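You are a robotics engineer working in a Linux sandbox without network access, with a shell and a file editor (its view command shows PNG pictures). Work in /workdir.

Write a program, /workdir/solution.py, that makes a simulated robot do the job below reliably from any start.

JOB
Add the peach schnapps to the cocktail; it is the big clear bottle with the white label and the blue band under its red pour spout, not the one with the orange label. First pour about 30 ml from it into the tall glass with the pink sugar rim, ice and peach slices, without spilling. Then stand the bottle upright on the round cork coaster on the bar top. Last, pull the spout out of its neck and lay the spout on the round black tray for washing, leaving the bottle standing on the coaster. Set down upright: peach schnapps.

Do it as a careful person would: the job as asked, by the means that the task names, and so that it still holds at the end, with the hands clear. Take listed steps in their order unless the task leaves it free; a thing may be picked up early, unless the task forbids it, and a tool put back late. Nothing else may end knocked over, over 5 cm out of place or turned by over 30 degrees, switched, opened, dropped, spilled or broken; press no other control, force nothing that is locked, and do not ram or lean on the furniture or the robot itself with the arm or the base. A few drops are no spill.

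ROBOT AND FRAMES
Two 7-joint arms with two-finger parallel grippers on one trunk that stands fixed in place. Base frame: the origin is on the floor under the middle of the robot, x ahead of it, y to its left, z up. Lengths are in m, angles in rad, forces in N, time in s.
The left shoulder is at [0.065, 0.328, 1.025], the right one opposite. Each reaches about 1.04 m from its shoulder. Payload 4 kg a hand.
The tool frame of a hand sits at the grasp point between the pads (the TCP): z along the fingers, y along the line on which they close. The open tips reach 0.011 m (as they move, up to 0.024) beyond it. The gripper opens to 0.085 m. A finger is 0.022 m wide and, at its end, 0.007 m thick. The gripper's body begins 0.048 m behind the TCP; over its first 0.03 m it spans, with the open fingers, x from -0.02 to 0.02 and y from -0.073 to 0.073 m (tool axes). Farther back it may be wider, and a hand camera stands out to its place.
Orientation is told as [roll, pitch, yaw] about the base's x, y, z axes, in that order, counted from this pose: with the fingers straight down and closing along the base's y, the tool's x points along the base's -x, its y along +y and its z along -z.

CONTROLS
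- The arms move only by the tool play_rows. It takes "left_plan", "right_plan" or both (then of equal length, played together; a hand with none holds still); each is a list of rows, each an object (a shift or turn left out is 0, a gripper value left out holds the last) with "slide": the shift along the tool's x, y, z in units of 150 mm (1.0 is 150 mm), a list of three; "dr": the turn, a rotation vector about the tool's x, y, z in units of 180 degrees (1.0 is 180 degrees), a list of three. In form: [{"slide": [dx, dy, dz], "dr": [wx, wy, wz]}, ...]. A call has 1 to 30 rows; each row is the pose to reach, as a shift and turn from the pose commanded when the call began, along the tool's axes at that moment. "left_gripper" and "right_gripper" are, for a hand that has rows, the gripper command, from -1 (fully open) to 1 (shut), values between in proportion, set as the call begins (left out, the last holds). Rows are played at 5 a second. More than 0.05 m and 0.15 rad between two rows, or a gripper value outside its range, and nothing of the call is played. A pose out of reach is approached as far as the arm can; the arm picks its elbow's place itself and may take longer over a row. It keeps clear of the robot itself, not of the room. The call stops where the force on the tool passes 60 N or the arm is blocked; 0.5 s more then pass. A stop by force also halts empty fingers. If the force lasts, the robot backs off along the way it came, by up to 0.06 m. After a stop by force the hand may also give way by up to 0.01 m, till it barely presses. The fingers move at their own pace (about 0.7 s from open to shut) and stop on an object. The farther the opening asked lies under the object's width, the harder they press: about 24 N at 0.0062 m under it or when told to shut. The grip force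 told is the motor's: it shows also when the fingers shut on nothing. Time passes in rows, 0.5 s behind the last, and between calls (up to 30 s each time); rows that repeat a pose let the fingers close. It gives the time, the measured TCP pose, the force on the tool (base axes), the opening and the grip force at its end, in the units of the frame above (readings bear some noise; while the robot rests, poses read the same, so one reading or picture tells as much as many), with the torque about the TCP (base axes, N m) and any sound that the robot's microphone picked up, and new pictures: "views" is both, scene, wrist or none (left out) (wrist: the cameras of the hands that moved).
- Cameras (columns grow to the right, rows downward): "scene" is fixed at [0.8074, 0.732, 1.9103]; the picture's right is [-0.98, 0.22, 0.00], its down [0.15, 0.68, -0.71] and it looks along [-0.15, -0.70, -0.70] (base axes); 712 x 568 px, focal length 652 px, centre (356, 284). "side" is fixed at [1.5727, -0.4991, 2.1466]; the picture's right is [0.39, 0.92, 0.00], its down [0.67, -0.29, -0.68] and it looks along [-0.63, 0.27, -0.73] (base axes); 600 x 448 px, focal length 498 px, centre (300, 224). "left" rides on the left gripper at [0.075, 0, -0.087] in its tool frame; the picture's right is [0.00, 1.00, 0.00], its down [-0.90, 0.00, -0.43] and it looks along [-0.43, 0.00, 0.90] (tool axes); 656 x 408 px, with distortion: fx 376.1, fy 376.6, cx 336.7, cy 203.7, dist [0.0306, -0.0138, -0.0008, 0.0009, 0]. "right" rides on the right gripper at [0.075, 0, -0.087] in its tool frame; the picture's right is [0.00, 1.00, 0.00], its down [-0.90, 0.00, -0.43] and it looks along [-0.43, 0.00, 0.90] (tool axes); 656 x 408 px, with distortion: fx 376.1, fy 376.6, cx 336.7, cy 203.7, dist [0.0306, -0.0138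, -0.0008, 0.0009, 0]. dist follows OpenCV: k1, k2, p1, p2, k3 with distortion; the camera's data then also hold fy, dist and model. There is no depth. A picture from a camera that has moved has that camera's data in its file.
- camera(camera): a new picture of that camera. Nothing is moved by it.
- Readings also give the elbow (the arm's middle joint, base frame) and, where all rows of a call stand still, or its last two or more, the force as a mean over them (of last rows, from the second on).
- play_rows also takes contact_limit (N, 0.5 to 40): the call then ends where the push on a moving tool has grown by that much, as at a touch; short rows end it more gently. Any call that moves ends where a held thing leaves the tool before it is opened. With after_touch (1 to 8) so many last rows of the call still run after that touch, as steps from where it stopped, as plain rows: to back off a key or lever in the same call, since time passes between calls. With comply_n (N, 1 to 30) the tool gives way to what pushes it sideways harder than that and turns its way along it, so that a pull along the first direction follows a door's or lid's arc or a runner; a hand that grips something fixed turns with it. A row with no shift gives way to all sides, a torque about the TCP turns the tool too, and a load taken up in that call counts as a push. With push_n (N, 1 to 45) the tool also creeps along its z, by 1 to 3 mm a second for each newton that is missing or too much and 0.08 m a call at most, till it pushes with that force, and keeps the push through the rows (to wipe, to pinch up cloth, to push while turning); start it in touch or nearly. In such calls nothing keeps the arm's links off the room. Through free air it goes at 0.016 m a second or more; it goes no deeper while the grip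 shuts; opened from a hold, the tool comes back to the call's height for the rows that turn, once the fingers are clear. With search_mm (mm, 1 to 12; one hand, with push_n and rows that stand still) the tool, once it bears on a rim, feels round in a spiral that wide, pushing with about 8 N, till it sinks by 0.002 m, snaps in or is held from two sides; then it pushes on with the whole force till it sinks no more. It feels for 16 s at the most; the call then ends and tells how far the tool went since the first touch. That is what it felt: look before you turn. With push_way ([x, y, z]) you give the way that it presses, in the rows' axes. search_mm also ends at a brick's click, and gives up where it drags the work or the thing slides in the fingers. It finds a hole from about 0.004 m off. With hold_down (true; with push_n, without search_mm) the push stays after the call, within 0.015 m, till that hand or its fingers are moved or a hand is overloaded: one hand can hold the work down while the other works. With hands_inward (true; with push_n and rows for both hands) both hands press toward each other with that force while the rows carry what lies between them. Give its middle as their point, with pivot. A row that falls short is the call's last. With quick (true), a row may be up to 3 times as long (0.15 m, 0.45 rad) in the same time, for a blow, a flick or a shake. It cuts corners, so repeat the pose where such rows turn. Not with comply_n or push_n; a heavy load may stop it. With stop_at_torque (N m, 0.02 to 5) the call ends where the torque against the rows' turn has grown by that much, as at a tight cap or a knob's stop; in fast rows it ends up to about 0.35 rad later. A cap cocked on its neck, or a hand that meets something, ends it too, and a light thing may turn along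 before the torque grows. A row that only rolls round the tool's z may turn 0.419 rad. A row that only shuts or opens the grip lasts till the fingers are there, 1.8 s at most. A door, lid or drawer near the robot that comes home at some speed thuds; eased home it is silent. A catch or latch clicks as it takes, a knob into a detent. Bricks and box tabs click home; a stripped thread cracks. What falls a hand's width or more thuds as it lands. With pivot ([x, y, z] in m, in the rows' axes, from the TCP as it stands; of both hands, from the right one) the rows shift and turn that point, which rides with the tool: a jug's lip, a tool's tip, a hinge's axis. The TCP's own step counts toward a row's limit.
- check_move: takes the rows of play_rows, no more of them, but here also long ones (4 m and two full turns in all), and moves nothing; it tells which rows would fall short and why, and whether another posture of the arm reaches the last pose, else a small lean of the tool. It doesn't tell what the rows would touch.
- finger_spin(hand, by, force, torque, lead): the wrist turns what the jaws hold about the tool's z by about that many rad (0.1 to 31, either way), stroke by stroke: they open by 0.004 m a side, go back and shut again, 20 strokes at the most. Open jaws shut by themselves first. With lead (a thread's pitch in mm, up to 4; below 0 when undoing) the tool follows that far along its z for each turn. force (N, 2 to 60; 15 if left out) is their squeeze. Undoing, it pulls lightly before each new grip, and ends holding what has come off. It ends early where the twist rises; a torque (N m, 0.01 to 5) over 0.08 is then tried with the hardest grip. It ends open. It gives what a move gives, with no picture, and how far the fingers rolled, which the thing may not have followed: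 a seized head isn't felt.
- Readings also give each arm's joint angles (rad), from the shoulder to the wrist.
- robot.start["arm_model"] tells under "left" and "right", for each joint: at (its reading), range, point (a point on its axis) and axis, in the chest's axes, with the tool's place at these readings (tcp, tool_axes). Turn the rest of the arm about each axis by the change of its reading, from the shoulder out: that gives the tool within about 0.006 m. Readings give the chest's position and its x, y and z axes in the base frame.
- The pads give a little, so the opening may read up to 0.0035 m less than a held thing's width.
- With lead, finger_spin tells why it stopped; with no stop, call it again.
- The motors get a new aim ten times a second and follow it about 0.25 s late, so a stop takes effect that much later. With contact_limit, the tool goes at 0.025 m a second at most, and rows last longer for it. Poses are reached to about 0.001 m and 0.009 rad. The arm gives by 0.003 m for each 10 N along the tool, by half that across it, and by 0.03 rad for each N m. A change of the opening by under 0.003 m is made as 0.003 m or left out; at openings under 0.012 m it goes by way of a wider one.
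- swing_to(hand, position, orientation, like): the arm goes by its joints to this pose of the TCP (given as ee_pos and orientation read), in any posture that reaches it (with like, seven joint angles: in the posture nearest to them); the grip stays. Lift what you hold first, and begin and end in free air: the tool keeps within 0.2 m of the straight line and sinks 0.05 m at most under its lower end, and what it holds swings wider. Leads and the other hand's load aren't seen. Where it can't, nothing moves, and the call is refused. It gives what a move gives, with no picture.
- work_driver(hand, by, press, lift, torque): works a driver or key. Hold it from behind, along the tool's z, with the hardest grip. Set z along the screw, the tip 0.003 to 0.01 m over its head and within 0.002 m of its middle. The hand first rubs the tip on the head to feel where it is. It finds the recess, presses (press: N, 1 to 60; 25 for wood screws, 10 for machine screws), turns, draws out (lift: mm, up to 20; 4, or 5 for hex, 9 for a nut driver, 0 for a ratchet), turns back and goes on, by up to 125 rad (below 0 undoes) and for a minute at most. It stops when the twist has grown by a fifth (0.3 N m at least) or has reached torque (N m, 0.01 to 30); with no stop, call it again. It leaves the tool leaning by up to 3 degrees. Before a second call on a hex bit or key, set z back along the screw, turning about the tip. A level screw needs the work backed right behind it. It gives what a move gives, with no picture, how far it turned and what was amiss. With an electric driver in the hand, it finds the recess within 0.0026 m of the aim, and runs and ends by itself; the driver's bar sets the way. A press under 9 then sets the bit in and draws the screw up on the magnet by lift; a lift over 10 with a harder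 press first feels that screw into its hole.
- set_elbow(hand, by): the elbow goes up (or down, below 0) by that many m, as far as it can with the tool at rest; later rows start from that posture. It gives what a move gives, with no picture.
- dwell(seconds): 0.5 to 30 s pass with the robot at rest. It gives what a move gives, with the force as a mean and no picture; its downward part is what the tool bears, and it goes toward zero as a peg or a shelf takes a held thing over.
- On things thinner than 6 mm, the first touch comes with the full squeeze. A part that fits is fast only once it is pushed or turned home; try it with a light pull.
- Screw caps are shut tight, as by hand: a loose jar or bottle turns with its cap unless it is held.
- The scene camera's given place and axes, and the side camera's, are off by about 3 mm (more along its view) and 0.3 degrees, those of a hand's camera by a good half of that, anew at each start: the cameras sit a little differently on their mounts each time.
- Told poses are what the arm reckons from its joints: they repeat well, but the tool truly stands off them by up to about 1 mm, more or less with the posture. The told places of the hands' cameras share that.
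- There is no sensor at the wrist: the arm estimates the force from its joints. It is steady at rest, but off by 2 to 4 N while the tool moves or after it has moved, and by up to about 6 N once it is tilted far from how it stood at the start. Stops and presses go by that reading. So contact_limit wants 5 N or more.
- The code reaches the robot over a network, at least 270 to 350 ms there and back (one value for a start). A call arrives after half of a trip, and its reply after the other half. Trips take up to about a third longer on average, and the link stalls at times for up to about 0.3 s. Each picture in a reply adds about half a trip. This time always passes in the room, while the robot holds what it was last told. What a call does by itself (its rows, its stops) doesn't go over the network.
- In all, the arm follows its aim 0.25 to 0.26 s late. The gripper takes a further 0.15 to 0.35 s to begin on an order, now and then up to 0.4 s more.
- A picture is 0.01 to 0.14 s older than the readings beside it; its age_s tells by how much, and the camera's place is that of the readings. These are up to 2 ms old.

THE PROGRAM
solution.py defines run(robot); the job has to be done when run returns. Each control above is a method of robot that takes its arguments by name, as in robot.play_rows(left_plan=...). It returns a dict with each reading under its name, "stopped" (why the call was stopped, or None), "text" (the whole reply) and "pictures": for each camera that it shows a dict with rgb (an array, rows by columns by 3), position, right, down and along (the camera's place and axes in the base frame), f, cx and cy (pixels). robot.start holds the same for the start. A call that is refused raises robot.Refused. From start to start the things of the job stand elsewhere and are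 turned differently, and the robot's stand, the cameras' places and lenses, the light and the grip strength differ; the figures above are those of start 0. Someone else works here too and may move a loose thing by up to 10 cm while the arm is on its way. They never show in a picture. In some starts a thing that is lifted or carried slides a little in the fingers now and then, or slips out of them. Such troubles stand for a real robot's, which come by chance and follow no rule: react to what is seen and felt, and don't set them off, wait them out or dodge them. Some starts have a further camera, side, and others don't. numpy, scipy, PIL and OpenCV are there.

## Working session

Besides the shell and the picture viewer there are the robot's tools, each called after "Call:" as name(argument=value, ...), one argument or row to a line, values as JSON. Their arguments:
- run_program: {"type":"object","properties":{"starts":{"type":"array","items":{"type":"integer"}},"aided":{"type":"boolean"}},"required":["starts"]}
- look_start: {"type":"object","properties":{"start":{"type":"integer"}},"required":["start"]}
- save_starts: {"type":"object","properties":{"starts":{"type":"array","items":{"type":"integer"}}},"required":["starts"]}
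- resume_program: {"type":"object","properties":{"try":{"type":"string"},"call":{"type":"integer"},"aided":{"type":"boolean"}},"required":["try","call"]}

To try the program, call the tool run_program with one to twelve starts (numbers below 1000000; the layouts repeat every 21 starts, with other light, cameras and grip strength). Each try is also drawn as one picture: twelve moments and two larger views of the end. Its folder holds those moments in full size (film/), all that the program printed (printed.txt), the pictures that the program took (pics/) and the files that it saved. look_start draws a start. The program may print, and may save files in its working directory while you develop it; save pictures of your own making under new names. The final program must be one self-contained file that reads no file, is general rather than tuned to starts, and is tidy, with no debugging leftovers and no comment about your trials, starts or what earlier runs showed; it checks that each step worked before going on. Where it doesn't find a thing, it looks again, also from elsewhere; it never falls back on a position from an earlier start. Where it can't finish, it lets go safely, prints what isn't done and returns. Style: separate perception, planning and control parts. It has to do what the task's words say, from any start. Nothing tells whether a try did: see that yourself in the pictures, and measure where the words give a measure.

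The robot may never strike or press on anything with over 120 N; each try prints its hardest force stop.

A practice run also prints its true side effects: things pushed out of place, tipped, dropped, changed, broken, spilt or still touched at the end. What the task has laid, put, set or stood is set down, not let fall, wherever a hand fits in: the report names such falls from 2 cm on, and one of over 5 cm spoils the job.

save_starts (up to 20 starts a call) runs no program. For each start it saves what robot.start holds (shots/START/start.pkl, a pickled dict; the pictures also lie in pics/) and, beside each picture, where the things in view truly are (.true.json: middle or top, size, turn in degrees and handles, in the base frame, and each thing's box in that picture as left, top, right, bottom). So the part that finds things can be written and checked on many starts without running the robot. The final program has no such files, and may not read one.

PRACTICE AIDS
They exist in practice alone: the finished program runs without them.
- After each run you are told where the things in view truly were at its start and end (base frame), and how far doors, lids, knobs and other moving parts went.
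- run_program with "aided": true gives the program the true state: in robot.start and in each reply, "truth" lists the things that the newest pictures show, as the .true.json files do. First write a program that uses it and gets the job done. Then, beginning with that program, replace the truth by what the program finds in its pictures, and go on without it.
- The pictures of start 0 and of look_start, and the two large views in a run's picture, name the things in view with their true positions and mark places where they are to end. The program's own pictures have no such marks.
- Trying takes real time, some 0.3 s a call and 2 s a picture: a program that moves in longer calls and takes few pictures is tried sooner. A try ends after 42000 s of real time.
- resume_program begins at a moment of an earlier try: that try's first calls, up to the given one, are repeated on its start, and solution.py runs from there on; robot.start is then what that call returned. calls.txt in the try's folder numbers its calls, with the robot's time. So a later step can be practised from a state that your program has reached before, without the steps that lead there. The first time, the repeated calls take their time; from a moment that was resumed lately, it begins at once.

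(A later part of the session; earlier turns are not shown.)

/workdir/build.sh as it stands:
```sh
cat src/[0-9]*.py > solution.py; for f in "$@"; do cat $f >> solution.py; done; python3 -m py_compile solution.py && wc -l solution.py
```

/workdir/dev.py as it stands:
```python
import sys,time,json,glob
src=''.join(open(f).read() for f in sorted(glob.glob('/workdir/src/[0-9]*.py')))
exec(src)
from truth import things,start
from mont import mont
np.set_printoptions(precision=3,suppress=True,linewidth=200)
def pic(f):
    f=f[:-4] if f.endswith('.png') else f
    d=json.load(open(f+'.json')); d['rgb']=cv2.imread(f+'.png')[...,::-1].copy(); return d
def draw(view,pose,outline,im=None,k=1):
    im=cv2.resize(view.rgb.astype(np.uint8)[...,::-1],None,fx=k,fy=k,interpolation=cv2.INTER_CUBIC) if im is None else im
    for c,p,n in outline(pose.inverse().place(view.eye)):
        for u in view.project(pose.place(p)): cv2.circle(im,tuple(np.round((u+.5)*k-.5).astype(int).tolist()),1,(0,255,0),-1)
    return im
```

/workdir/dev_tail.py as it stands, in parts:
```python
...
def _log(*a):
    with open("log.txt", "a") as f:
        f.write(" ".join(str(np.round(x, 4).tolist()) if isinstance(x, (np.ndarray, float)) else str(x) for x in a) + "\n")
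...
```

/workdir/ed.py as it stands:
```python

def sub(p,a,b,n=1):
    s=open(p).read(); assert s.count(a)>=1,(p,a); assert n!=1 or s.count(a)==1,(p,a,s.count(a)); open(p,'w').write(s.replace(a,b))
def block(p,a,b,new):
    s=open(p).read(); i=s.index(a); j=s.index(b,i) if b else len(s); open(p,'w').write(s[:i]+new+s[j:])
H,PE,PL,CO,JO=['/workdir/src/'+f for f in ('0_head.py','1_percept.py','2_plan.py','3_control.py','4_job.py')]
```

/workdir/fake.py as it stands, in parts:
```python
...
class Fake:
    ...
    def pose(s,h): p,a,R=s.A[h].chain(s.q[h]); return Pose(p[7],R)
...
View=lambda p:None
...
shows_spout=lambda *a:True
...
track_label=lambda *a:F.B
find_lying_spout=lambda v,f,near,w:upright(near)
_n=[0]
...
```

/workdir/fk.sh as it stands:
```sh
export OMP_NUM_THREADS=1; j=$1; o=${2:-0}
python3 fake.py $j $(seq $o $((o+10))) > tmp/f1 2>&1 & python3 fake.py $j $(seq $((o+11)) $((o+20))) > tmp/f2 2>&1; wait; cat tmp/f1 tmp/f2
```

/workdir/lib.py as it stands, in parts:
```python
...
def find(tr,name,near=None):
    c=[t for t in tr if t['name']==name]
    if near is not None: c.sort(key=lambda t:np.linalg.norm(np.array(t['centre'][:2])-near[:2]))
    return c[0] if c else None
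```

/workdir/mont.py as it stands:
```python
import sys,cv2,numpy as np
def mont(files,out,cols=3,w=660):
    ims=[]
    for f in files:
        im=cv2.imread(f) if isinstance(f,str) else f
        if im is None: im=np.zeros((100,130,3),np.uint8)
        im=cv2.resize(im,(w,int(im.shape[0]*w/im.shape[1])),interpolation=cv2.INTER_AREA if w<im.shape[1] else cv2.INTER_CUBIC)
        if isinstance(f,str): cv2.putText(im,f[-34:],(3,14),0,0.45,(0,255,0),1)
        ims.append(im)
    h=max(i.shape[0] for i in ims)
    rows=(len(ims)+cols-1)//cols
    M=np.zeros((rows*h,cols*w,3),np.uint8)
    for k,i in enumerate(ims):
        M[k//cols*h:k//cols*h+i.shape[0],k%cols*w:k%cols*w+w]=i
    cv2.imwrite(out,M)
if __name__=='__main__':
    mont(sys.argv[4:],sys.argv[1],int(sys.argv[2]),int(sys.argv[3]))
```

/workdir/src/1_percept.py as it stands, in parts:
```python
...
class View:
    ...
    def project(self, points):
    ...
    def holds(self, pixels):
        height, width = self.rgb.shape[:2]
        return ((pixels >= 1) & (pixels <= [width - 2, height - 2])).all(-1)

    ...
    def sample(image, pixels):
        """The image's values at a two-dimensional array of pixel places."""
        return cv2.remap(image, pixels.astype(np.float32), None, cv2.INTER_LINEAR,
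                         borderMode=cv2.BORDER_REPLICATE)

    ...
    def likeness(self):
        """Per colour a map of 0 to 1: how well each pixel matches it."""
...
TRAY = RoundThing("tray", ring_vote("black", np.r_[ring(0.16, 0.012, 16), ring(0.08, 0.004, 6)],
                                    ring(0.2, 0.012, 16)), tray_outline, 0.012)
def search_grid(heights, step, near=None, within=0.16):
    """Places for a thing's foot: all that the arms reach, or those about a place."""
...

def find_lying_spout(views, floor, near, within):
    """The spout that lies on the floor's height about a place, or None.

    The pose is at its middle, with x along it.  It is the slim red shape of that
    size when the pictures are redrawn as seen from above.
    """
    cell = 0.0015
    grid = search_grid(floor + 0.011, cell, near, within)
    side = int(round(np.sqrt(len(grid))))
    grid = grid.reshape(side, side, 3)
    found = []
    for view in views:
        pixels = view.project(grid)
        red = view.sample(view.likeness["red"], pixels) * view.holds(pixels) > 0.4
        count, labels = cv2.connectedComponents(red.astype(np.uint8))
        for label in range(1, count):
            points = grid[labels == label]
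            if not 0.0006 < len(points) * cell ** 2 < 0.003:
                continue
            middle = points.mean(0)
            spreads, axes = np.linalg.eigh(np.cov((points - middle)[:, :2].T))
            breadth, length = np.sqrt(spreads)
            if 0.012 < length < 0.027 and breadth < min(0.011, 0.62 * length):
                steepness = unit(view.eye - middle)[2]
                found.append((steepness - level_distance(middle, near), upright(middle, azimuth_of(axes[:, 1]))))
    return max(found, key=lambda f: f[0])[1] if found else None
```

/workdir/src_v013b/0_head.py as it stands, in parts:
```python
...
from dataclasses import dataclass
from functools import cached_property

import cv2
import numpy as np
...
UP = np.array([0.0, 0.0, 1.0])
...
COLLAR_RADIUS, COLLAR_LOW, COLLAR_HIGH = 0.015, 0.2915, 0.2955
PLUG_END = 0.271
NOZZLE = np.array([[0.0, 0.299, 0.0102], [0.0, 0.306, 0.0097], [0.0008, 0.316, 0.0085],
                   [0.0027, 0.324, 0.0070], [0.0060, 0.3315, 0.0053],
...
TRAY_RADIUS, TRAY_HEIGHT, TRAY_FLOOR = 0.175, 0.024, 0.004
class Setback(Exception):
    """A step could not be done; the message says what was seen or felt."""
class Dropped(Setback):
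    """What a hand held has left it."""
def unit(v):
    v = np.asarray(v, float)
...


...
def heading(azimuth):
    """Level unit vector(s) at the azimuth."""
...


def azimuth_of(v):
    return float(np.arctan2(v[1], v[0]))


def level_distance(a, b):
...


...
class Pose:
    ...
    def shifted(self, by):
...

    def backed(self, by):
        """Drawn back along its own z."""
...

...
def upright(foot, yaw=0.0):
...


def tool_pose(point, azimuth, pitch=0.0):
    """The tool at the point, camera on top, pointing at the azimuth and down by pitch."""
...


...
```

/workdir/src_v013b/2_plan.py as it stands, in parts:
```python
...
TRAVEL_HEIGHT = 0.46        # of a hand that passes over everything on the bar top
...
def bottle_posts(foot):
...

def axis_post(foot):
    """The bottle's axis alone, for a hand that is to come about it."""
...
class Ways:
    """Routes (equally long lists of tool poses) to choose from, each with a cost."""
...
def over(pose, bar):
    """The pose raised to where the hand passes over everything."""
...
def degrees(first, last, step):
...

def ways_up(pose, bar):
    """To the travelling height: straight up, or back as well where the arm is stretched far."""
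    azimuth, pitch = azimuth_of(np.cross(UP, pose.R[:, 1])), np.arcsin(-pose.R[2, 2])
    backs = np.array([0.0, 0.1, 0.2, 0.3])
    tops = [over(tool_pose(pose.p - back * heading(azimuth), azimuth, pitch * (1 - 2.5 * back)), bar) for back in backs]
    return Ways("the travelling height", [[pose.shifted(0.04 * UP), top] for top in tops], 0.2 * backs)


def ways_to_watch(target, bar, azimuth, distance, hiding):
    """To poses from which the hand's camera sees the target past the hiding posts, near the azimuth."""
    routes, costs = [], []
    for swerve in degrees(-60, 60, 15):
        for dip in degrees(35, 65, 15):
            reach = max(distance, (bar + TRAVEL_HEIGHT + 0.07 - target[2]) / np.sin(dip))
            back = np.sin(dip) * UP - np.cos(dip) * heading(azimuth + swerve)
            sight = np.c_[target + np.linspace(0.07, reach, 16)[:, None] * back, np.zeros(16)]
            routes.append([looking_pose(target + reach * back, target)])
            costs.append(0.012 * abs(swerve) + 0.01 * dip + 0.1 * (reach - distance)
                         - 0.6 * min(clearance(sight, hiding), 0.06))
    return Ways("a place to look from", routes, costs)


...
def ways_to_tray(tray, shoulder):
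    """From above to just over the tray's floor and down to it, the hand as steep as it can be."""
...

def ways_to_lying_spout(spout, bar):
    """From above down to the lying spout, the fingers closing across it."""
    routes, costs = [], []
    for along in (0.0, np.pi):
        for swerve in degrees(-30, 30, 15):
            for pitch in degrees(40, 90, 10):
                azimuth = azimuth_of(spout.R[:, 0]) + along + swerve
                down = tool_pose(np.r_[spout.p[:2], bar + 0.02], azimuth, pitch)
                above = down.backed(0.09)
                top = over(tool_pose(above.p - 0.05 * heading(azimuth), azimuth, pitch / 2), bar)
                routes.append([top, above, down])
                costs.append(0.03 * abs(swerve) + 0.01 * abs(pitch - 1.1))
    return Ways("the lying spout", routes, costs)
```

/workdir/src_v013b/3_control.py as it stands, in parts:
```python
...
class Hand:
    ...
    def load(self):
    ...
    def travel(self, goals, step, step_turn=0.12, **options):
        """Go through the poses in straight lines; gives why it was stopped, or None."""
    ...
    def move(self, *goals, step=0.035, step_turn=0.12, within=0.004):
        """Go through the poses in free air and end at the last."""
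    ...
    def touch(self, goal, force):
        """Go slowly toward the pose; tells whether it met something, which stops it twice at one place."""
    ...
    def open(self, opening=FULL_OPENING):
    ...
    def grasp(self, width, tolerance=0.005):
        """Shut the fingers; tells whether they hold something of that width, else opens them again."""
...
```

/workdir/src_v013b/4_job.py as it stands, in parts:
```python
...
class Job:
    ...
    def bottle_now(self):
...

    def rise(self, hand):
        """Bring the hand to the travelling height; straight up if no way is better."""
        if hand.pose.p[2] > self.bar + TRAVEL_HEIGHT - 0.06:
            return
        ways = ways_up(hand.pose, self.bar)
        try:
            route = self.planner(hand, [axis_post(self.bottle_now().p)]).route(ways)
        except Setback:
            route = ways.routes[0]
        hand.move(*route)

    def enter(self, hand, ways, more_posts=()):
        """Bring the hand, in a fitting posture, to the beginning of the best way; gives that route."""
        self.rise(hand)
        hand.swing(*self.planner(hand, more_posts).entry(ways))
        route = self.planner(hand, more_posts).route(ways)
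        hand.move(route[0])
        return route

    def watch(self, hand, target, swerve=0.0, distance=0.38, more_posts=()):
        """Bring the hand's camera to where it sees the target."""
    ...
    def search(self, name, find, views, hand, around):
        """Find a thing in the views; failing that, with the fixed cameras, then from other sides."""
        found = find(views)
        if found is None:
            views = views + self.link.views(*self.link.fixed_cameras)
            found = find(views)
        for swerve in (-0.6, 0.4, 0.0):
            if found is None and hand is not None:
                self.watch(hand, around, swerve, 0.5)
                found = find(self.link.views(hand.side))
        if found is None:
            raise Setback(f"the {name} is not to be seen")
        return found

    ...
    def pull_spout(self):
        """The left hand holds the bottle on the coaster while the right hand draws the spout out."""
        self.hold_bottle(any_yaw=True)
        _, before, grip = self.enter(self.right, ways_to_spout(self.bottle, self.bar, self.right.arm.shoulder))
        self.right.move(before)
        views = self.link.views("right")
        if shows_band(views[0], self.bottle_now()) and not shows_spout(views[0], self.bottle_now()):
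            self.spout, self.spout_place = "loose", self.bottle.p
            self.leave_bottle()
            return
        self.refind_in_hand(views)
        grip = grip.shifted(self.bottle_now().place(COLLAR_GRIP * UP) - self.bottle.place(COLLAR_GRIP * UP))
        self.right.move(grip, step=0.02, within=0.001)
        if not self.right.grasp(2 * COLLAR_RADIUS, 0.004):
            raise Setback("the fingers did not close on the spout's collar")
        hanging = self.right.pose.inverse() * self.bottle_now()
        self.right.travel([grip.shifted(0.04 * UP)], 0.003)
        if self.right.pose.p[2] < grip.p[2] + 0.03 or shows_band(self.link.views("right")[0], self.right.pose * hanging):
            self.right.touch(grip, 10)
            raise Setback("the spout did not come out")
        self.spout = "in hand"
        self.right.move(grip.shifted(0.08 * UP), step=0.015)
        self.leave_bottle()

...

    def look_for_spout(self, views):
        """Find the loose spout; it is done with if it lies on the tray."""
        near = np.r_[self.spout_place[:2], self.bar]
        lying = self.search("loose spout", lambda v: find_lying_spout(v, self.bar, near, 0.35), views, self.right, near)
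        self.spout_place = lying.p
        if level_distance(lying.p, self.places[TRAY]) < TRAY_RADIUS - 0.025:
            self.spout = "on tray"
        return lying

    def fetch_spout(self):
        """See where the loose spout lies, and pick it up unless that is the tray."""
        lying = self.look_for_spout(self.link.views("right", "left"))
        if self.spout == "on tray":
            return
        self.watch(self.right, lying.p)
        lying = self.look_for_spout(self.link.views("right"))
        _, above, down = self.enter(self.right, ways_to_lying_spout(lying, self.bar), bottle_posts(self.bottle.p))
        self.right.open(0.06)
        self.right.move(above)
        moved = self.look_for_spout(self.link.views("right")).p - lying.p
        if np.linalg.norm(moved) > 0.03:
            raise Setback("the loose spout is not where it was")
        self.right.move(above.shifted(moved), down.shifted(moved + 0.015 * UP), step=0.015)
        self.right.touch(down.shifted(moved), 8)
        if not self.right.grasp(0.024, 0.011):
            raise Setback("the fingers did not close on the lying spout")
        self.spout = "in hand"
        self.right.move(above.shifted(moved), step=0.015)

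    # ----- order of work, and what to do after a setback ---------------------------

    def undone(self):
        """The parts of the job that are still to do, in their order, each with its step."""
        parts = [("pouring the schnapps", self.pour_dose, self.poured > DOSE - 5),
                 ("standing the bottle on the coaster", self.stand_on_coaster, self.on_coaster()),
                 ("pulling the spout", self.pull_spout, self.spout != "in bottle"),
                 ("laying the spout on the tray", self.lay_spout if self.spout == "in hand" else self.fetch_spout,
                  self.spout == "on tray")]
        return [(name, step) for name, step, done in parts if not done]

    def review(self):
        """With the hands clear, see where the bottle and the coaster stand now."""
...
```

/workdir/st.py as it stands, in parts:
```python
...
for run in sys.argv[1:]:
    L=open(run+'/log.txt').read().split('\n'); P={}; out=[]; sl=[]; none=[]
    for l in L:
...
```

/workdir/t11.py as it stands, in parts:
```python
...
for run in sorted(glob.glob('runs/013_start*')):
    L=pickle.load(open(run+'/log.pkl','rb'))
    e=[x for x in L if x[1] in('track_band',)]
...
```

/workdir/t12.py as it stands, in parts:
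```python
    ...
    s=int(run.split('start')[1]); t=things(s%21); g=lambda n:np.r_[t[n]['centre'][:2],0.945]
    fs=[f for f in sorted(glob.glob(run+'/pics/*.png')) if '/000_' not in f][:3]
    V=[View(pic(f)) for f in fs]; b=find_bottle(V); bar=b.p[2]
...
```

```bash
cd /workdir && python3 - <<'E'
from ed import *
sub(H,"from functools import cached_property\n","from functools import cached_property\nfrom itertools import combinations\n")
sub(H,"PLUG_END = 0.271\n","")
block(PE,"def find_lying_spout",None,'''def slim_red_shapes(view, floor, near, within):
    """What could be a lying spout when the picture is redrawn as seen from above: poses with x along it."""
    cell = 0.0015
    grid = search_grid(floor + 0.011, cell, near, within)
    side = int(round(np.sqrt(len(grid))))
    grid = grid.reshape(side, side, 3)
    pixels = view.project(grid)
    red = view.sample(view.likeness["red"], pixels) * view.holds(pixels) > 0.4
    count, labels = cv2.connectedComponents(red.astype(np.uint8))
    shapes = []
    for label in range(1, count):
        points = grid[labels == label]
        if not 0.0005 < len(points) * cell ** 2 < 0.003:
            continue
        middle = points.mean(0)
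        spreads, axes = np.linalg.eigh(np.cov((points - middle)[:, :2].T))
        breadth, length = np.sqrt(spreads)
        if 0.01 < length < 0.027 and breadth < min(0.012, 0.8 * length):
            shapes.append(upright(middle, azimuth_of(axes[:, 1])))
    return shapes


def find_lying_spout(views, floor, near, within):
    """The spout that lies about a place, or None; two lines of sight have to meet just over the floor."""
    sightings = [(view.eye, shape) for view in views for shape in slim_red_shapes(view, floor, near, within)]
    sightings.sort(key=lambda sighting: np.linalg.norm(sighting[1].p - sighting[0]))
    for (eye, shape), (far_eye, far_shape) in combinations(sightings, 2):
        ray, far_ray = unit(shape.p - eye), unit(far_shape.p - far_eye)
        lengths = np.linalg.lstsq(np.c_[ray, -far_ray], far_eye - eye, rcond=None)[0]
        middle = eye + lengths[0] * ray
        miss = np.linalg.norm(far_eye + lengths[1] * far_ray - middle)
        if ray @ far_ray < 0.96 and miss < 0.018 and -0.012 < middle[2] - floor < 0.05:
            return Pose(middle, shape.R)
    return None
''')
block(PL,"def ways_up","def ways_to_watch",'''def ways_up(pose, bar, shoulder):
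    """To the travelling height: straight up, or back as well where the arm is stretched far."""
    azimuth, pitch = azimuth_of(np.cross(UP, pose.R[:, 1])), np.arcsin(np.clip(-pose.R[2, 2], -1, 1))
    routes, costs = [], []
    for way in (heading(azimuth), heading(azimuth_of(pose.p - shoulder))):
        for back in (0.0, 0.1, 0.2, 0.3):
            top = tool_pose(pose.p - back * way, azimuth, pitch * (1 - 2.5 * back))
            routes.append([pose.shifted(0.04 * UP), over(top, bar)])
            costs.append(0.2 * back)
    return Ways("the travelling height", routes, costs)


''')
block(PL,"def ways_to_lying_spout",None,'''def ways_to_lying_spout(spout, bar):
    """From above down to the lying spout, the fingers closing across it."""
    grip = np.r_[spout.p[:2], max(spout.p[2], bar + 0.018)]
    routes, costs = [], []
    for along in (0.0, np.pi):
        for swerve in degrees(-45, 45, 15):
            for pitch in degrees(30, 90, 12):
                azimuth = azimuth_of(spout.R[:, 0]) + along + swerve
                down = tool_pose(grip, azimuth, pitch)
                above = down.backed(0.05).shifted(0.04 * UP)
                top = over(tool_pose(above.p - 0.12 * heading(azimuth), azimuth, pitch / 2), bar)
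                routes.append([top, above, down])
                costs.append(0.03 * abs(swerve) + 0.01 * abs(pitch - 1.1))
    return Ways("the lying spout", routes, costs)
''')
block(JO,"    def rise(self","    def enter(",'''    def rise(self, hand):
        """Bring the hand to the travelling height; a part of it straight up where no way is free."""
        for _ in range(6):
            if hand.pose.p[2] > self.bar + TRAVEL_HEIGHT - 0.06:
                return
            planner = self.planner(hand, [axis_post(self.bottle_now().p)])
            try:
                route = planner.route(ways_up(hand.pose, self.bar, hand.arm.shoulder))
            except Setback:
                route = [hand.pose.shifted(0.12 * UP)]
            if hand.travel(route, 0.035):
                break
        raise Setback(f"the {hand.side} hand does not rise")

''')
sub(JO,"                found = find(self.link.views(hand.side))\n","                found = find(self.link.views(hand.side, *self.link.fixed_cameras))\n")
sub(JO,"        self.right.move(grip, step=0.02, within=0.001)\n","        self.right.move(before, grip, step=0.02, within=0.001)\n")
block(JO,"    def look_for_spout","    # ----- order of work",'''    def fetch_spout(self):
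        """See where the loose spout has come to rest, and pick it up unless that is the tray or the bottle."""
        views = self.link.views("right", "left", *self.link.fixed_cameras)
        if sum(shows_spout(view, self.bottle) for view in views) > 1:
            self.spout = "in bottle"
            return
        near = np.r_[self.spout_place[:2], self.bar]
        lying = self.search("loose spout", lambda v: find_lying_spout(v, self.bar, near, 0.4), views, self.right, near)
        self.spout_place = lying.p
        if level_distance(lying.p, self.places[TRAY]) < TRAY_RADIUS - 0.025:
            self.spout = "on tray"
            return
        self.watch(self.left, lying.p, distance=0.7)
        top, above, down = self.enter(self.right, ways_to_lying_spout(lying, self.bar), bottle_posts(self.bottle.p))
        self.right.open()
        self.right.move(above)
        now = find_lying_spout(self.link.views("right", "left", *self.link.fixed_cameras), self.bar, lying.p, 0.1)
        if now is not None and level_distance(now.p, lying.p) < 0.03:
            self.pick_spout(down.shifted((now.p - lying.p) * [1, 1, 0]))
        self.right.move(above, step=0.015)
        self.right.move(top)
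        if self.spout != "in hand":
            raise Setback("the loose spout was not picked up")

    def pick_spout(self, down):
        self.right.move(down.shifted(0.03 * UP), step=0.015)
        if self.right.touch(down, 6):
            self.right.move(self.right.pose.backed(0.01), step=0.005)
        if self.right.grasp(0.024, 0.011):
            self.spout = "in hand"

''')
E
sed -i 's/^find_lying_spout=.*/find_lying_spout=lambda v,f,near,w:upright(near)/; s/^shows_spout=.*/shows_spout=lambda *a:F.stage=="pull"/' fake.py
cat > t13.py <<'E'
exec(open('dev.py').read())
import sys,pickle
for run in sorted(sum([glob.glob(g) for g in sys.argv[1:]],[])):
    L=pickle.load(open(run+'/log.pkl','rb')); e=[x for x in L if x[1]=='find_lying_spout']
    if not e: continue
    log=open(run+'/log.txt').read().split('\n'); cams=[int(l.split()[0]) for l in log if ' cam ' in l[:9]]
    fs=[f for f in sorted(glob.glob(run+'/pics/*.png')) if '/000_' not in f]
    assert len(fs)==len(cams),(len(fs),len(cams))
    x=e[0] if '015' not in run else e[1]
    k=cams.index(x[0]); j=k
    while cams[j-1]==cams[j]-1: j-=1
    V=[View(pic(f)) for f in fs[j:k+1]]
    r=find_lying_spout(V,x[2][1],x[2][2],.4)
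    print(run[-11:],len(V),[len(slim_red_shapes(v,x[2][1],x[2][2],.4)) for v in V],None if r is None else (r.p,round(np.degrees(azimuth_of(r.R[:,0])))),'old',None if x[3] is None else x[3][0])
E
python3 t13.py 'runs/013*' 'runs/014*' 'runs/015*'
```

```text
013_start52 2 [1, 1] (array([ 0.925, -0.026,  0.957]), -164) old [ 0.926 -0.026  0.956]
013_start53 2 [1, 1] (array([ 0.965, -0.129,  0.96 ]), -176) old [ 0.966 -0.129  0.957]
013_start54 2 [1, 2] (array([ 0.864, -0.011,  0.963]), -170) old [ 0.865 -0.01   0.959]
013_start56 2 [1, 1] (array([ 0.806, -0.082,  0.964]), -165) old [ 0.809 -0.08   0.958]
013_start57 2 [1, 1] (array([ 0.856, -0.124,  0.964]), -154) old [ 0.858 -0.122  0.957]
013_start58 2 [1, 2] (array([ 0.867, -0.074,  0.962]), -159) old [ 0.869 -0.073  0.959]
013_start59 2 [1, 1] (array([ 0.802, -0.114,  0.965]), -163) old [ 0.804 -0.112  0.96 ]
013_start60 2 [1, 1] (array([ 0.856, -0.115,  0.961]), -148) old [ 0.857 -0.114  0.958]
013_start61 2 [1, 2] (array([ 0.854, -0.012,  0.958]), -164) old [ 0.854 -0.012  0.957]
013_start62 2 [1, 1] (array([ 0.948, -0.109,  0.956]), -137) old [ 0.947 -0.109  0.957]
013_start69 2 [1, 1] (array([ 0.931, -0.049,  0.964]), 160) old [ 0.933 -0.047  0.959]
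014_start63 2 [1, 2] (array([ 0.936, -0.062,  0.958]), -168) old [ 0.937 -0.061  0.956]
014_start72 2 [1, 1] (array([ 0.985, -0.151,  0.965]), -173) old [ 0.989 -0.149  0.958]
014_start75 2 [1, 1] (array([ 0.872, -0.018,  0.96 ]), -161) old [ 0.874 -0.017  0.956]
014_start76 2 [1, 1] (array([ 0.868, -0.102,  0.962]), -159) old [ 0.869 -0.101  0.958]
014_start78 2 [1, 1] (array([ 0.926, -0.148,  0.96 ]), -175) old [ 0.927 -0.148  0.958]
014_start80 2 [1, 1] (array([ 0.808, -0.115,  0.966]), -160) old [ 0.81  -0.113  0.961]
014_start81 2 [1, 2] (array([ 0.849, -0.125,  0.96 ]), -157) old [ 0.85  -0.125  0.959]
014_start82 2 [1, 1] (array([ 0.871, -0.007,  0.957]), -179) old [ 0.872 -0.007  0.956]
014_start83 2 [1, 2] (array([ 0.94 , -0.092,  0.958]), -153) old [ 0.942 -0.091  0.955]
014_start97 2 [1, 1] (array([ 0.875, -0.114,  0.954]), -148) old [ 0.875 -0.114  0.955]
015_start10 4 [0, 0, 1, 0] None old [ 0.61  -0.215  0.957]
015_start14 4 [0, 0, 1, 1] None old [ 0.398 -0.146  0.956]
/015_start2 4 [0, 1, 1, 2] (array([0.885, 0.075, 0.975]), 150) old [0.882 0.071 0.959]
/015_start3 4 [0, 0, 1, 2] None old None
/015_start4 4 [0, 1, 1, 0] None old [ 0.311 -0.034  0.957]
```

```bash
cd /workdir && cat > m_drop.py <<'E'

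# ---- development: let the pulled spout go once, to practise picking it up
_lay = Job.lay_spout
_once = []
def _drop(self):
    if _once:
        return _lay(self)
    _once.append(1)
    rg = np.random.default_rng(int(self.bottle.p[0] * 1e5))
    share = rg.choice([0.0, 0.1, 0.14, 0.18, 0.12])
    if share:
        tray = self.places[TRAY]
        b = azimuth_of(tray - self.right.arm.shoulder)
        top, above, down = self.enter(self.right, ways_to_tray(tray - share * heading(b), self.right.arm.shoulder), bottle_posts(self.bottle.p))
        self.right.move(above)
    _log("DROP share", share)
    self.right.open()
    self.right.held_width = None
    raise Dropped("let go on purpose")
Job.lay_spout = _drop
E
bash fk.sh 0 | grep -v "^The level" | grep -vc " ok "; bash build.sh dev_tail.py m_drop.py
```

```text
0
1740 solution.py
```

Call:
run_program(
  starts=[2,3,4,10,14,5],
)

```text
start 2: the program ran to its end; ended at 227 s after 120 calls; force stops 0; side effects: none; picture: runs/016_start2/film.png
truly, at the start (base frame, m): peach schnapps bottle middle [0.507, -0.093, 1.091], turned 80.0 degrees; sugar-rimmed glass middle [0.744, 0.038, 1.058], turned 90.0 degrees; coaster middle [0.617, 0.168, 0.948], turned -1.0 degrees; round tray middle [1.033, 0.016, 0.957], turned -93.0 degrees; pour spout middle [0.507, -0.093, 1.252], turned 80.0 degrees; peach vodka bottle middle [0.76, -0.318, 1.088], turned 114.0 degrees; pour spout middle [0.76, -0.318, 1.246], turned 114.0 degrees; ice cube middle [0.772, 0.462, 0.995], turned 94.0 degrees
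truly, at the end (base frame, m): peach schnapps bottle middle [0.618, 0.171, 1.097], turned 45.0 degrees; sugar-rimmed glass middle [0.744, 0.038, 1.058], turned 90.0 degrees; coaster middle [0.618, 0.168, 0.948], turned -1.0 degrees; round tray middle [1.032, 0.016, 0.957], turned -93.0 degrees; ice cube middle [0.737, 0.051, 1.166], turned 97.0 degrees; ice cube middle [0.754, 0.053, 1.138], turned 84.0 degrees; ice cube middle [0.724, 0.043, 1.14], turned 84.0 degrees; ice cube middle [0.751, 0.024, 1.138], turned 88.0 degrees; pour spout middle [0.76, -0.318, 1.246], turned 114.0 degrees; plain tall glass middle [0.93, 0.285, 1.058], turned 90.0 degrees; ice cube middle [0.872, 0.406, 1.015], turned 123.0 degrees; ice cube middle [0.814, 0.437, 0.993], turned 106.0 degrees; ice cube middle [0.772, 0.462, 0.995], turned 94.0 degrees
truly, parts that move: scored flap turns from 0 (shut) to 80 (open) degrees: 0 at the start, 0 to 0 on the way, 0 at the end; ring pull turns from 0 (shut) to 85 (open) degrees: -0 at the start, -0 to -0 on the way, -0 at the end
The level has sunk by about 32 ml.
Setback: let go on purpose.
Done: the schnapps is poured, the bottle stands on the coaster, the spout lies on the tray.

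start 3: the program ran to its end; ended at 249 s after 129 calls; force stops 0; side effects: none; picture: runs/016_start3/film.png
truly, at the start (base frame, m): peach schnapps bottle middle [0.608, -0.294, 1.091], turned -77.0 degrees; sugar-rimmed glass middle [0.694, -0.062, 1.058], turned 90.0 degrees; coaster middle [0.522, -0.071, 0.948], turned 134.0 degrees; round tray middle [1.003, -0.068, 0.957], turned 5.0 degrees; pour spout middle [0.608, -0.294, 1.252], turned -77.0 degrees; peach vodka bottle middle [0.71, -0.418, 1.088], turned 114.0 degrees; pour spout middle [0.71, -0.418, 1.246], turned 114.0 degrees; ice cube middle [0.722, 0.362, 0.995], turned 94.0 degrees; ice cube middle [0.741, 0.401, 0.993], turned 103.0 degrees; ice cube middle [0.754, 0.367, 0.994], turned -135.0 degrees; ice cube middle [0.674, -0.057, 1.14], turned 84.0 degrees; ice cube middle [0.764, 0.337, 0.993], turned 106.0 degrees; paper straw middle [0.722, 0.549, 1.053], turned -165.0 degrees; paper straw middle [0.728, 0.538, 1.053], turned -132.0 degrees; ice cube middle [0.701, -0.076, 1.139], turned 88.0 degrees; ice cube middle [0.687, -0.049, 1.166], turned 97.0 degrees
truly, at the end (base frame, m): peach schnapps bottle middle [0.517, -0.075, 1.097], turned 15.0 degrees; sugar-rimmed glass middle [0.694, -0.062, 1.058], turned 90.0 degrees; coaster middle [0.521, -0.073, 0.948], turned 134.0 degrees; round tray middle [1.003, -0.068, 0.957], turned 5.0 degrees; ice cube middle [0.687, -0.049, 1.166], turned 97.0 degrees; ice cube middle [0.674, -0.057, 1.14], turned 84.0 degrees; ice cube middle [0.704, -0.047, 1.138], turned 84.0 degrees; ice cube middle [0.701, -0.076, 1.138], turned 88.0 degrees; ice cube middle [0.694, -0.082, 1.107], turned 140.0 degrees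; pour spout middle [0.71, -0.418, 1.246], turned 114.0 degrees
truly, parts that move: scored flap turns from 0 (shut) to 80 (open) degrees: 0 at the start, 0 to 0 on the way, 0 at the end; ring pull turns from 0 (shut) to 85 (open) degrees: -0 at the start, -0 to -0 on the way, -0 at the end
The level has sunk by about 35 ml.
Setback: let go on purpose.
Done: the schnapps is poured, the bottle stands on the coaster, the spout lies on the tray.

start 4: the program ran to its end; ended at 277 s after 151 calls; force stops 0; side effects: none; picture: runs/016_start4/film.png
truly, at the start (base frame, m): peach schnapps bottle middle [0.534, -0.259, 1.091], turned -31.0 degrees; sugar-rimmed glass middle [0.694, -0.012, 1.058], turned 90.0 degrees; coaster middle [0.464, 0.142, 0.948], turned 123.0 degrees; round tray middle [0.93, -0.01, 0.957], turned 90.0 degrees; pour spout middle [0.534, -0.259, 1.252], turned -31.0 degrees; peach vodka bottle middle [0.71, -0.368, 1.088], turned 114.0 degrees; pour spout middle [0.71, -0.368, 1.246], turned 114.0 degrees; ice cube middle [0.722, 0.412, 0.995], turned 94.0 degrees; ice cube middle [0.741, 0.451, 0.993], turned 103.0 degrees; ice cube middle [0.754, 0.417, 0.994], turned -135.0 degrees; ice cube middle [0.764, 0.387, 0.993], turned 106.0 degrees; ice cube middle [0.785, 0.36, 1.012], turned 84.0 degrees; ice cube middle [0.775, 0.446, 0.989], turned 149.0 degrees; ice bucket middle [0.785, 0.41, 1.005], turned 90.0 degrees; paper straw middle [0.728, 0.588, 1.053], turned -132.0 degrees; ice cube middle [0.79, 0.424, 1.006], turned 156.0 degrees
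truly, at the end (base frame, m): peach schnapps bottle middle [0.464, 0.144, 1.097], turned 4.0 degrees; sugar-rimmed glass middle [0.689, -0.012, 1.058], turned 90.0 degrees; coaster middle [0.464, 0.141, 0.948], turned 123.0 degrees; round tray middle [0.893, -0.039, 0.957], turned 97.0 degrees; pour spout middle [0.71, -0.368, 1.246], turned 114.0 degrees; ice cube middle [0.683, 0.002, 1.165], turned 97.0 degrees; ice cube middle [0.697, -0.026, 1.138], turned 88.0 degrees; ice cube middle [0.67, -0.006, 1.139], turned 83.0 degrees; ice cube middle [0.699, 0.003, 1.137], turned 85.0 degrees; twist-off cap middle [0.865, -0.355, 1.171], turned 120.0 degrees; peach vodka bottle middle [0.71, -0.368, 1.088], turned 114.0 degrees
truly, parts that move: scored flap turns from 0 (shut) to 80 (open) degrees: 0 at the start, 0 to 0 on the way, 0 at the end; ring pull turns from 0 (shut) to 85 (open) degrees: -0 at the start, -0 to -0 on the way, -0 at the end
The level in the bottle could not be read; the dose is by time alone.
Setback: let go on purpose.
Setback: the right fingers have closed on nothing.
Setback: there is no free way to the lying spout.
Setback: there is no free way to the lying spout.
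Setback: there is no free way to the lying spout.
Setback: there is no free way to the lying spout.
Setback: there is no free way to the lying spout.
Setback: there is no free way to the lying spout.
Not done: laying the spout on the tray.

start 10: the program ran to its end; ended at 226 s after 121 calls; force stops 0; side effects: none; picture: runs/016_start10/film.png
truly, at the start (base frame, m): peach schnapps bottle middle [0.462, -0.226, 1.091], turned -14.0 degrees; sugar-rimmed glass middle [0.644, 0.038, 1.058], turned 90.0 degrees; coaster middle [0.473, 0.018, 0.948], turned 109.0 degrees; round tray middle [0.965, 0.045, 0.957], turned 86.0 degrees; pour spout middle [0.462, -0.226, 1.252], turned -14.0 degrees; peach vodka bottle middle [0.66, -0.318, 1.088], turned 114.0 degrees; pour spout middle [0.66, -0.318, 1.246], turned 114.0 degrees; ice cube middle [0.691, 0.501, 0.993], turned 103.0 degrees; ice cube middle [0.637, 0.051, 1.166], turned 97.0 degrees; ice bucket middle [0.735, 0.46, 1.005], turned 90.0 degrees; ice cube middle [0.651, 0.024, 1.139], turned 88.0 degrees; peach slice middle [0.698, -0.57, 0.958], turned -90.0 degrees; paper straw middle [0.678, 0.638, 1.053], turned -132.0 degrees; twist-off cap middle [0.815, -0.305, 1.171], turned 120.0 degrees; peach bowl middle [0.72, -0.57, 0.973], turned 90.0 degrees
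truly, at the end (base frame, m): peach schnapps bottle middle [0.469, 0.016, 1.097], turned -6.0 degrees; sugar-rimmed glass middle [0.644, 0.038, 1.058], turned 90.0 degrees; coaster middle [0.472, 0.018, 0.948], turned 109.0 degrees; round tray middle [0.965, 0.045, 0.957], turned 86.0 degrees; ice cube middle [0.637, 0.051, 1.166], turned 97.0 degrees; ice cube middle [0.654, 0.053, 1.138], turned 84.0 degrees; ice cube middle [0.624, 0.043, 1.14], turned 84.0 degrees; ice cube middle [0.651, 0.024, 1.138], turned 88.0 degrees; pour spout middle [0.66, -0.318, 1.246], turned 114.0 degrees; plain tall glass middle [0.83, 0.285, 1.058], turned 90.0 degrees; ice cube middle [0.772, 0.406, 1.015], turned 123.0 degrees; ice cube middle [0.796, 0.44, 1.015], turned 98.0 degrees; ice cube middle [0.74, 0.474, 1.006], turned 156.0 degrees; ice cube middle [0.786, 0.474, 1.018], turned 89.0 degrees; ice bucket middle [0.735, 0.46, 1.005], turned 90.0 degrees; ice cube middle [0.691, 0.501, 0.993], turned 103.0 degrees
truly, parts that move: scored flap turns from 0 (shut) to 80 (open) degrees: 0 at the start, 0 to 0 on the way, 0 at the end; ring pull turns from 0 (shut) to 85 (open) degrees: -0 at the start, -0 to -0 on the way, -0 at the end
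The level has sunk by about 39 ml.
Setback: let go on purpose.
Done: the schnapps is poured, the bottle stands on the coaster, the spout lies on the tray.

start 14: the program ran to its end; ended at 226 s after 127 calls; force stops 0; side effects: none; picture: runs/016_start14/film.png
truly, at the start (base frame, m): peach schnapps bottle middle [0.46, -0.145, 1.091], turned 43.0 degrees; sugar-rimmed glass middle [0.644, -0.012, 1.058], turned 90.0 degrees; coaster middle [0.473, 0.054, 0.948], turned -60.0 degrees; round tray middle [0.88, -0.01, 0.957], turned 90.0 degrees; pour spout middle [0.46, -0.145, 1.252], turned 43.0 degrees; peach vodka bottle middle [0.66, -0.368, 1.088], turned 114.0 degrees; pour spout middle [0.66, -0.368, 1.246], turned 114.0 degrees; ice cube middle [0.672, 0.412, 0.995], turned 94.0 degrees; ice cube middle [0.691, 0.451, 0.993], turned 103.0 degrees; ice cube middle [0.704, 0.417, 0.994], turned -135.0 degrees; ice cube middle [0.714, 0.387, 0.993], turned 106.0 degrees; ice cube middle [0.735, 0.36, 1.012], turned 84.0 degrees; ice cube middle [0.725, 0.446, 0.989], turned 149.0 degrees; ice bucket middle [0.735, 0.41, 1.005], turned 90.0 degrees; ice cube middle [0.74, 0.424, 1.006], turned 156.0 degrees; paper straw middle [0.678, 0.588, 1.053], turned -132.0 degrees
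truly, at the end (base frame, m): peach schnapps bottle middle [0.476, 0.057, 1.097], turned 3.0 degrees; sugar-rimmed glass middle [0.644, -0.012, 1.058], turned 90.0 degrees; coaster middle [0.474, 0.054, 0.948], turned -60.0 degrees; round tray middle [0.88, -0.01, 0.957], turned 90.0 degrees; pour spout middle [0.66, -0.368, 1.246], turned 114.0 degrees; ice cube middle [0.637, 0.001, 1.166], turned 97.0 degrees; ice cube middle [0.651, -0.026, 1.138], turned 88.0 degrees; ice cube middle [0.624, -0.007, 1.14], turned 84.0 degrees; ice cube middle [0.654, 0.003, 1.138], turned 84.0 degrees; twist-off cap middle [0.815, -0.355, 1.171], turned 120.0 degrees; peach vodka bottle middle [0.66, -0.368, 1.088], turned 114.0 degrees
truly, parts that move: scored flap turns from 0 (shut) to 80 (open) degrees: 0 at the start, 0 to 0 on the way, 0 at the end; ring pull turns from 0 (shut) to 85 (open) degrees: -0 at the start, -0 to -0 on the way, -0 at the end
The level has sunk by about 30 ml.
Setback: let go on purpose.
Setback: there is no free way to the lying spout.
Setback: there is no free way to the lying spout.
Setback: there is no free way to the lying spout.
Setback: there is no free way to the lying spout.
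Setback: there is no free way to the lying spout.
Setback: there is no free way to the lying spout.
Setback: there is no free way to the lying spout.
Not done: laying the spout on the tray.

start 5: the program ran to its end; ended at 227 s after 120 calls; force stops 0; side effects: none; picture: runs/016_start5/film.png
truly, at the start (base frame, m): peach schnapps bottle middle [0.623, -0.106, 1.091], turned -12.0 degrees; sugar-rimmed glass middle [0.694, 0.038, 1.058], turned 90.0 degrees; coaster middle [0.486, 0.153, 0.948], turned -92.0 degrees; round tray middle [0.988, 0.024, 0.957], turned -94.0 degrees; peach vodka bottle middle [0.71, -0.318, 1.088], turned 114.0 degrees; pour spout middle [0.71, -0.318, 1.246], turned 114.0 degrees; pour spout middle [0.623, -0.106, 1.252], turned -12.0 degrees; ice cube middle [0.722, 0.462, 0.995], turned 94.0 degrees; ice cube middle [0.674, 0.043, 1.14], turned 84.0 degrees; ice cube middle [0.687, 0.051, 1.166], turned 97.0 degrees; ice cube middle [0.741, 0.501, 0.993], turned 103.0 degrees; ice cube middle [0.754, 0.467, 0.994], turned -135.0 degrees; ice cube middle [0.764, 0.437, 0.993], turned 106.0 degrees; ice cube middle [0.785, 0.41, 1.012], turned 84.0 degrees; ice cube middle [0.704, 0.053, 1.139], turned 84.0 degrees
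truly, at the end (base frame, m): peach schnapps bottle middle [0.487, 0.157, 1.097], turned 21.0 degrees; sugar-rimmed glass middle [0.694, 0.038, 1.058], turned 90.0 degrees; coaster middle [0.486, 0.153, 0.948], turned -92.0 degrees; round tray middle [0.988, 0.024, 0.957], turned -94.0 degrees; ice cube middle [0.687, 0.051, 1.166], turned 97.0 degrees; ice cube middle [0.704, 0.053, 1.138], turned 85.0 degrees; ice cube middle [0.674, 0.043, 1.139], turned 84.0 degrees; ice cube middle [0.701, 0.024, 1.138], turned 88.0 degrees; plain tall glass middle [0.88, 0.285, 1.058], turned 90.0 degrees; ice cube middle [0.785, 0.41, 1.012], turned 84.0 degrees; ice cube middle [0.822, 0.406, 1.015], turned 123.0 degrees; ice cube middle [0.764, 0.437, 0.993], turned 106.0 degrees; ice cube middle [0.722, 0.462, 0.995], turned 94.0 degrees
truly, parts that move: scored flap turns from 0 (shut) to 80 (open) degrees: 0 at the start, 0 to 0 on the way, 0 at the end; ring pull turns from 0 (shut) to 85 (open) degrees: -0 at the start, -0 to -0 on the way, -0 at the end
The level in the bottle could not be read; the dose is by time alone.
Setback: let go on purpose.
Done: the schnapps is poured, the bottle stands on the coaster, the spout lies on the tray.
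```

```bash
cd /workdir && for s in 2 3 10 5 14; do echo "== $s"; grep -A200 DROP runs/016_start$s/log.txt | grep -E "DROP|lying" | head -4 | cut -c1-150; done; echo == 4; grep -A200 DROP runs/016_start4/log.txt | grep -v "cam \|^heard" | sed -n 1,34p | sed 's/ q \[[^]]*\]//' | cut -c1-170; f=$(ls runs/016_start4/pics/*right.png | tail -9 | head -3); echo $f; python3 mont.py tmp/o.png 3 520 $f $(ls runs/016_start4/film/*.png | tail -2) $(ls runs/016_start14/film/*.png | tail -1)
```

```text
== 2
DROP share 0.18
  > find_lying_spout [0.6609, -0.1906, 0.9571] -171
  > find_lying_spout [0.6641, -0.1903, 0.9563] -172
  > find_lying_spout [0.9457, -0.0713, 0.962] -157
== 3
DROP share 0.0
  > find_lying_spout [0.943, -0.1279, 0.9708] -166
== 10
DROP share 0.1
  > find_lying_spout [0.7122, -0.2014, 0.9513] 56
  > find_lying_spout [0.71, -0.2032, 0.9567] 49
  > find_lying_spout [0.9099, -0.0333, 0.9567] -141
== 5
DROP share 0.14
  > find_lying_spout [0.7994, -0.0814, 0.9621] 62
  > find_lying_spout [0.799, -0.0829, 0.939] 60
  > find_lying_spout [0.911, -0.0115, 0.9619] -137
== 14
DROP share 0.18
  > find_lying_spout [0.7029, -0.0807, 0.952] 149
  > find_lying_spout [0.7019, -0.0812, 0.9548] 149
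  > find_lying_spout [0.702, -0.0813, 0.955] 150
== 4
DROP share 0.1
83 play_ r 4 t 180.2 [0.7993, -0.1596, 1.052] e 1.328 F [1.4, 1.2, 1.3] o 0.0853 0.1   
84 play_ r 4 t 181.8 [0.7993, -0.1596, 1.052] e 1.328 F [1.4, 1.3, 1.3] o 0.0853 0.1   
85 play_ r 13 t 185.4 [0.6127, -0.2283, 1.4058] e 1.445 F [1.8, 0.9, -0.4] o 0.0853 0.1   
86 play_ l 4 t 187.1 [0.4367, 0.2174, 1.0743] e 1.2659 F [0.7, 3.4, 0.6] o 0.0848 0.0   
87 play_ l 11 t 191.0 [0.4371, 0.2172, 1.4056] e 1.415 F [1.8, 1.6, 0.7] o 0.0848 0.0   
  > shows_spout False
  > shows_spout False
  > shows_spout False
  > shows_spout False
  > find_lying_spout [0.8458, -0.192, 0.9513] 142
92 play_ l 6 t 195.6 [0.6763, 0.1718, 1.3824] e 1.3669 F [1.0, 2.0, 2.1] o 0.0853 0.1   
93 swing r 0 t 201.4 [0.6981, -0.1719, 1.4061] e 1.389 F [2.0, 1.9, -0.5] o 0.0853 0.0  [1.17, 0.52, 1.55, 0.91, -0.5, 1.03, -0.12] 
94 play_ r 1 t 202.6 [0.6981, -0.1716, 1.4059] e 1.39 F [1.6, 1.8, 0.0] o 0.0853 0.1   
95 play_ r 4 t 204.3 [0.6981, -0.1716, 1.4059] e 1.39 F [1.6, 1.8, 0.0] o 0.0853 0.0   
96 play_ r 11 t 207.5 [0.8156, -0.1876, 1.0445] e 1.284 F [2.7, 2.6, 2.0] o 0.0853 0.1   
  > find_lying_spout [0.8406, -0.1915, 0.9516] 147
101 play_ r 4 t 211.5 [0.8406, -0.1911, 0.9937] e 1.2562 F [1.3, 1.6, 0.5] o 0.0853 0.1   
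102 play_ r 6 t 213.6 [0.8411, -0.1906, 0.9669] e 1.249 F [1.8, 2.8, 2.3] o 0.0853 0.0   
103 play_ r 4 t 216.2 [0.8421, -0.1876, 0.9756] e 1.254 F [1.4, 5.5, 11.9] o 0.016 24.6   
104 play_ r 5 t 218.1 [0.8172, -0.1912, 1.0325] e 1.2771 F [3.8, 0.6, -0.8] o 0.0111 24.6   
105 play_ r 4 t 220.7 [0.8168, -0.191, 1.0325] e 1.278 F [1.1, 1.8, 0.0] o 0.0853 0.1   
106 play_ r 14 t 225.2 [0.6186, -0.1628, 1.4056] e 1.404 F [1.8, 1.8, 1.0] o 0.0853 0.1   
107 play_ l 4 t 226.9 [0.6762, 0.1721, 1.382] e 1.368 F [-0.3, 2.7, 1.2] o 0.0848 0.0   
  > shows_spout False
  > shows_spout False
  > shows_spout False
  > shows_spout False
  > find_lying_spout [0.782, -0.446, 0.9525] 82
112 play_ l 8 t 232.9 [0.3482, 0.0716, 1.3878] e 1.3559 F [1.1, 3.7, 1.2] o 0.0848 0.1   
113 play_ r 4 t 235.0 [0.6186, -0.1627, 1.4056] e 1.404 F [1.3, 3.0, 1.8] o 0.0853 0.1   
114 play_ l 4 t 236.7 [0.3483, 0.0716, 1.3878] e 1.357 F [1.1, 3.7, 1.1] o 0.0848 0.1   
  > shows_spout False
  > shows_spout False
runs/016_start4/pics/095_right.png runs/016_start4/pics/111_right.png runs/016_start4/pics/122_right.png
```

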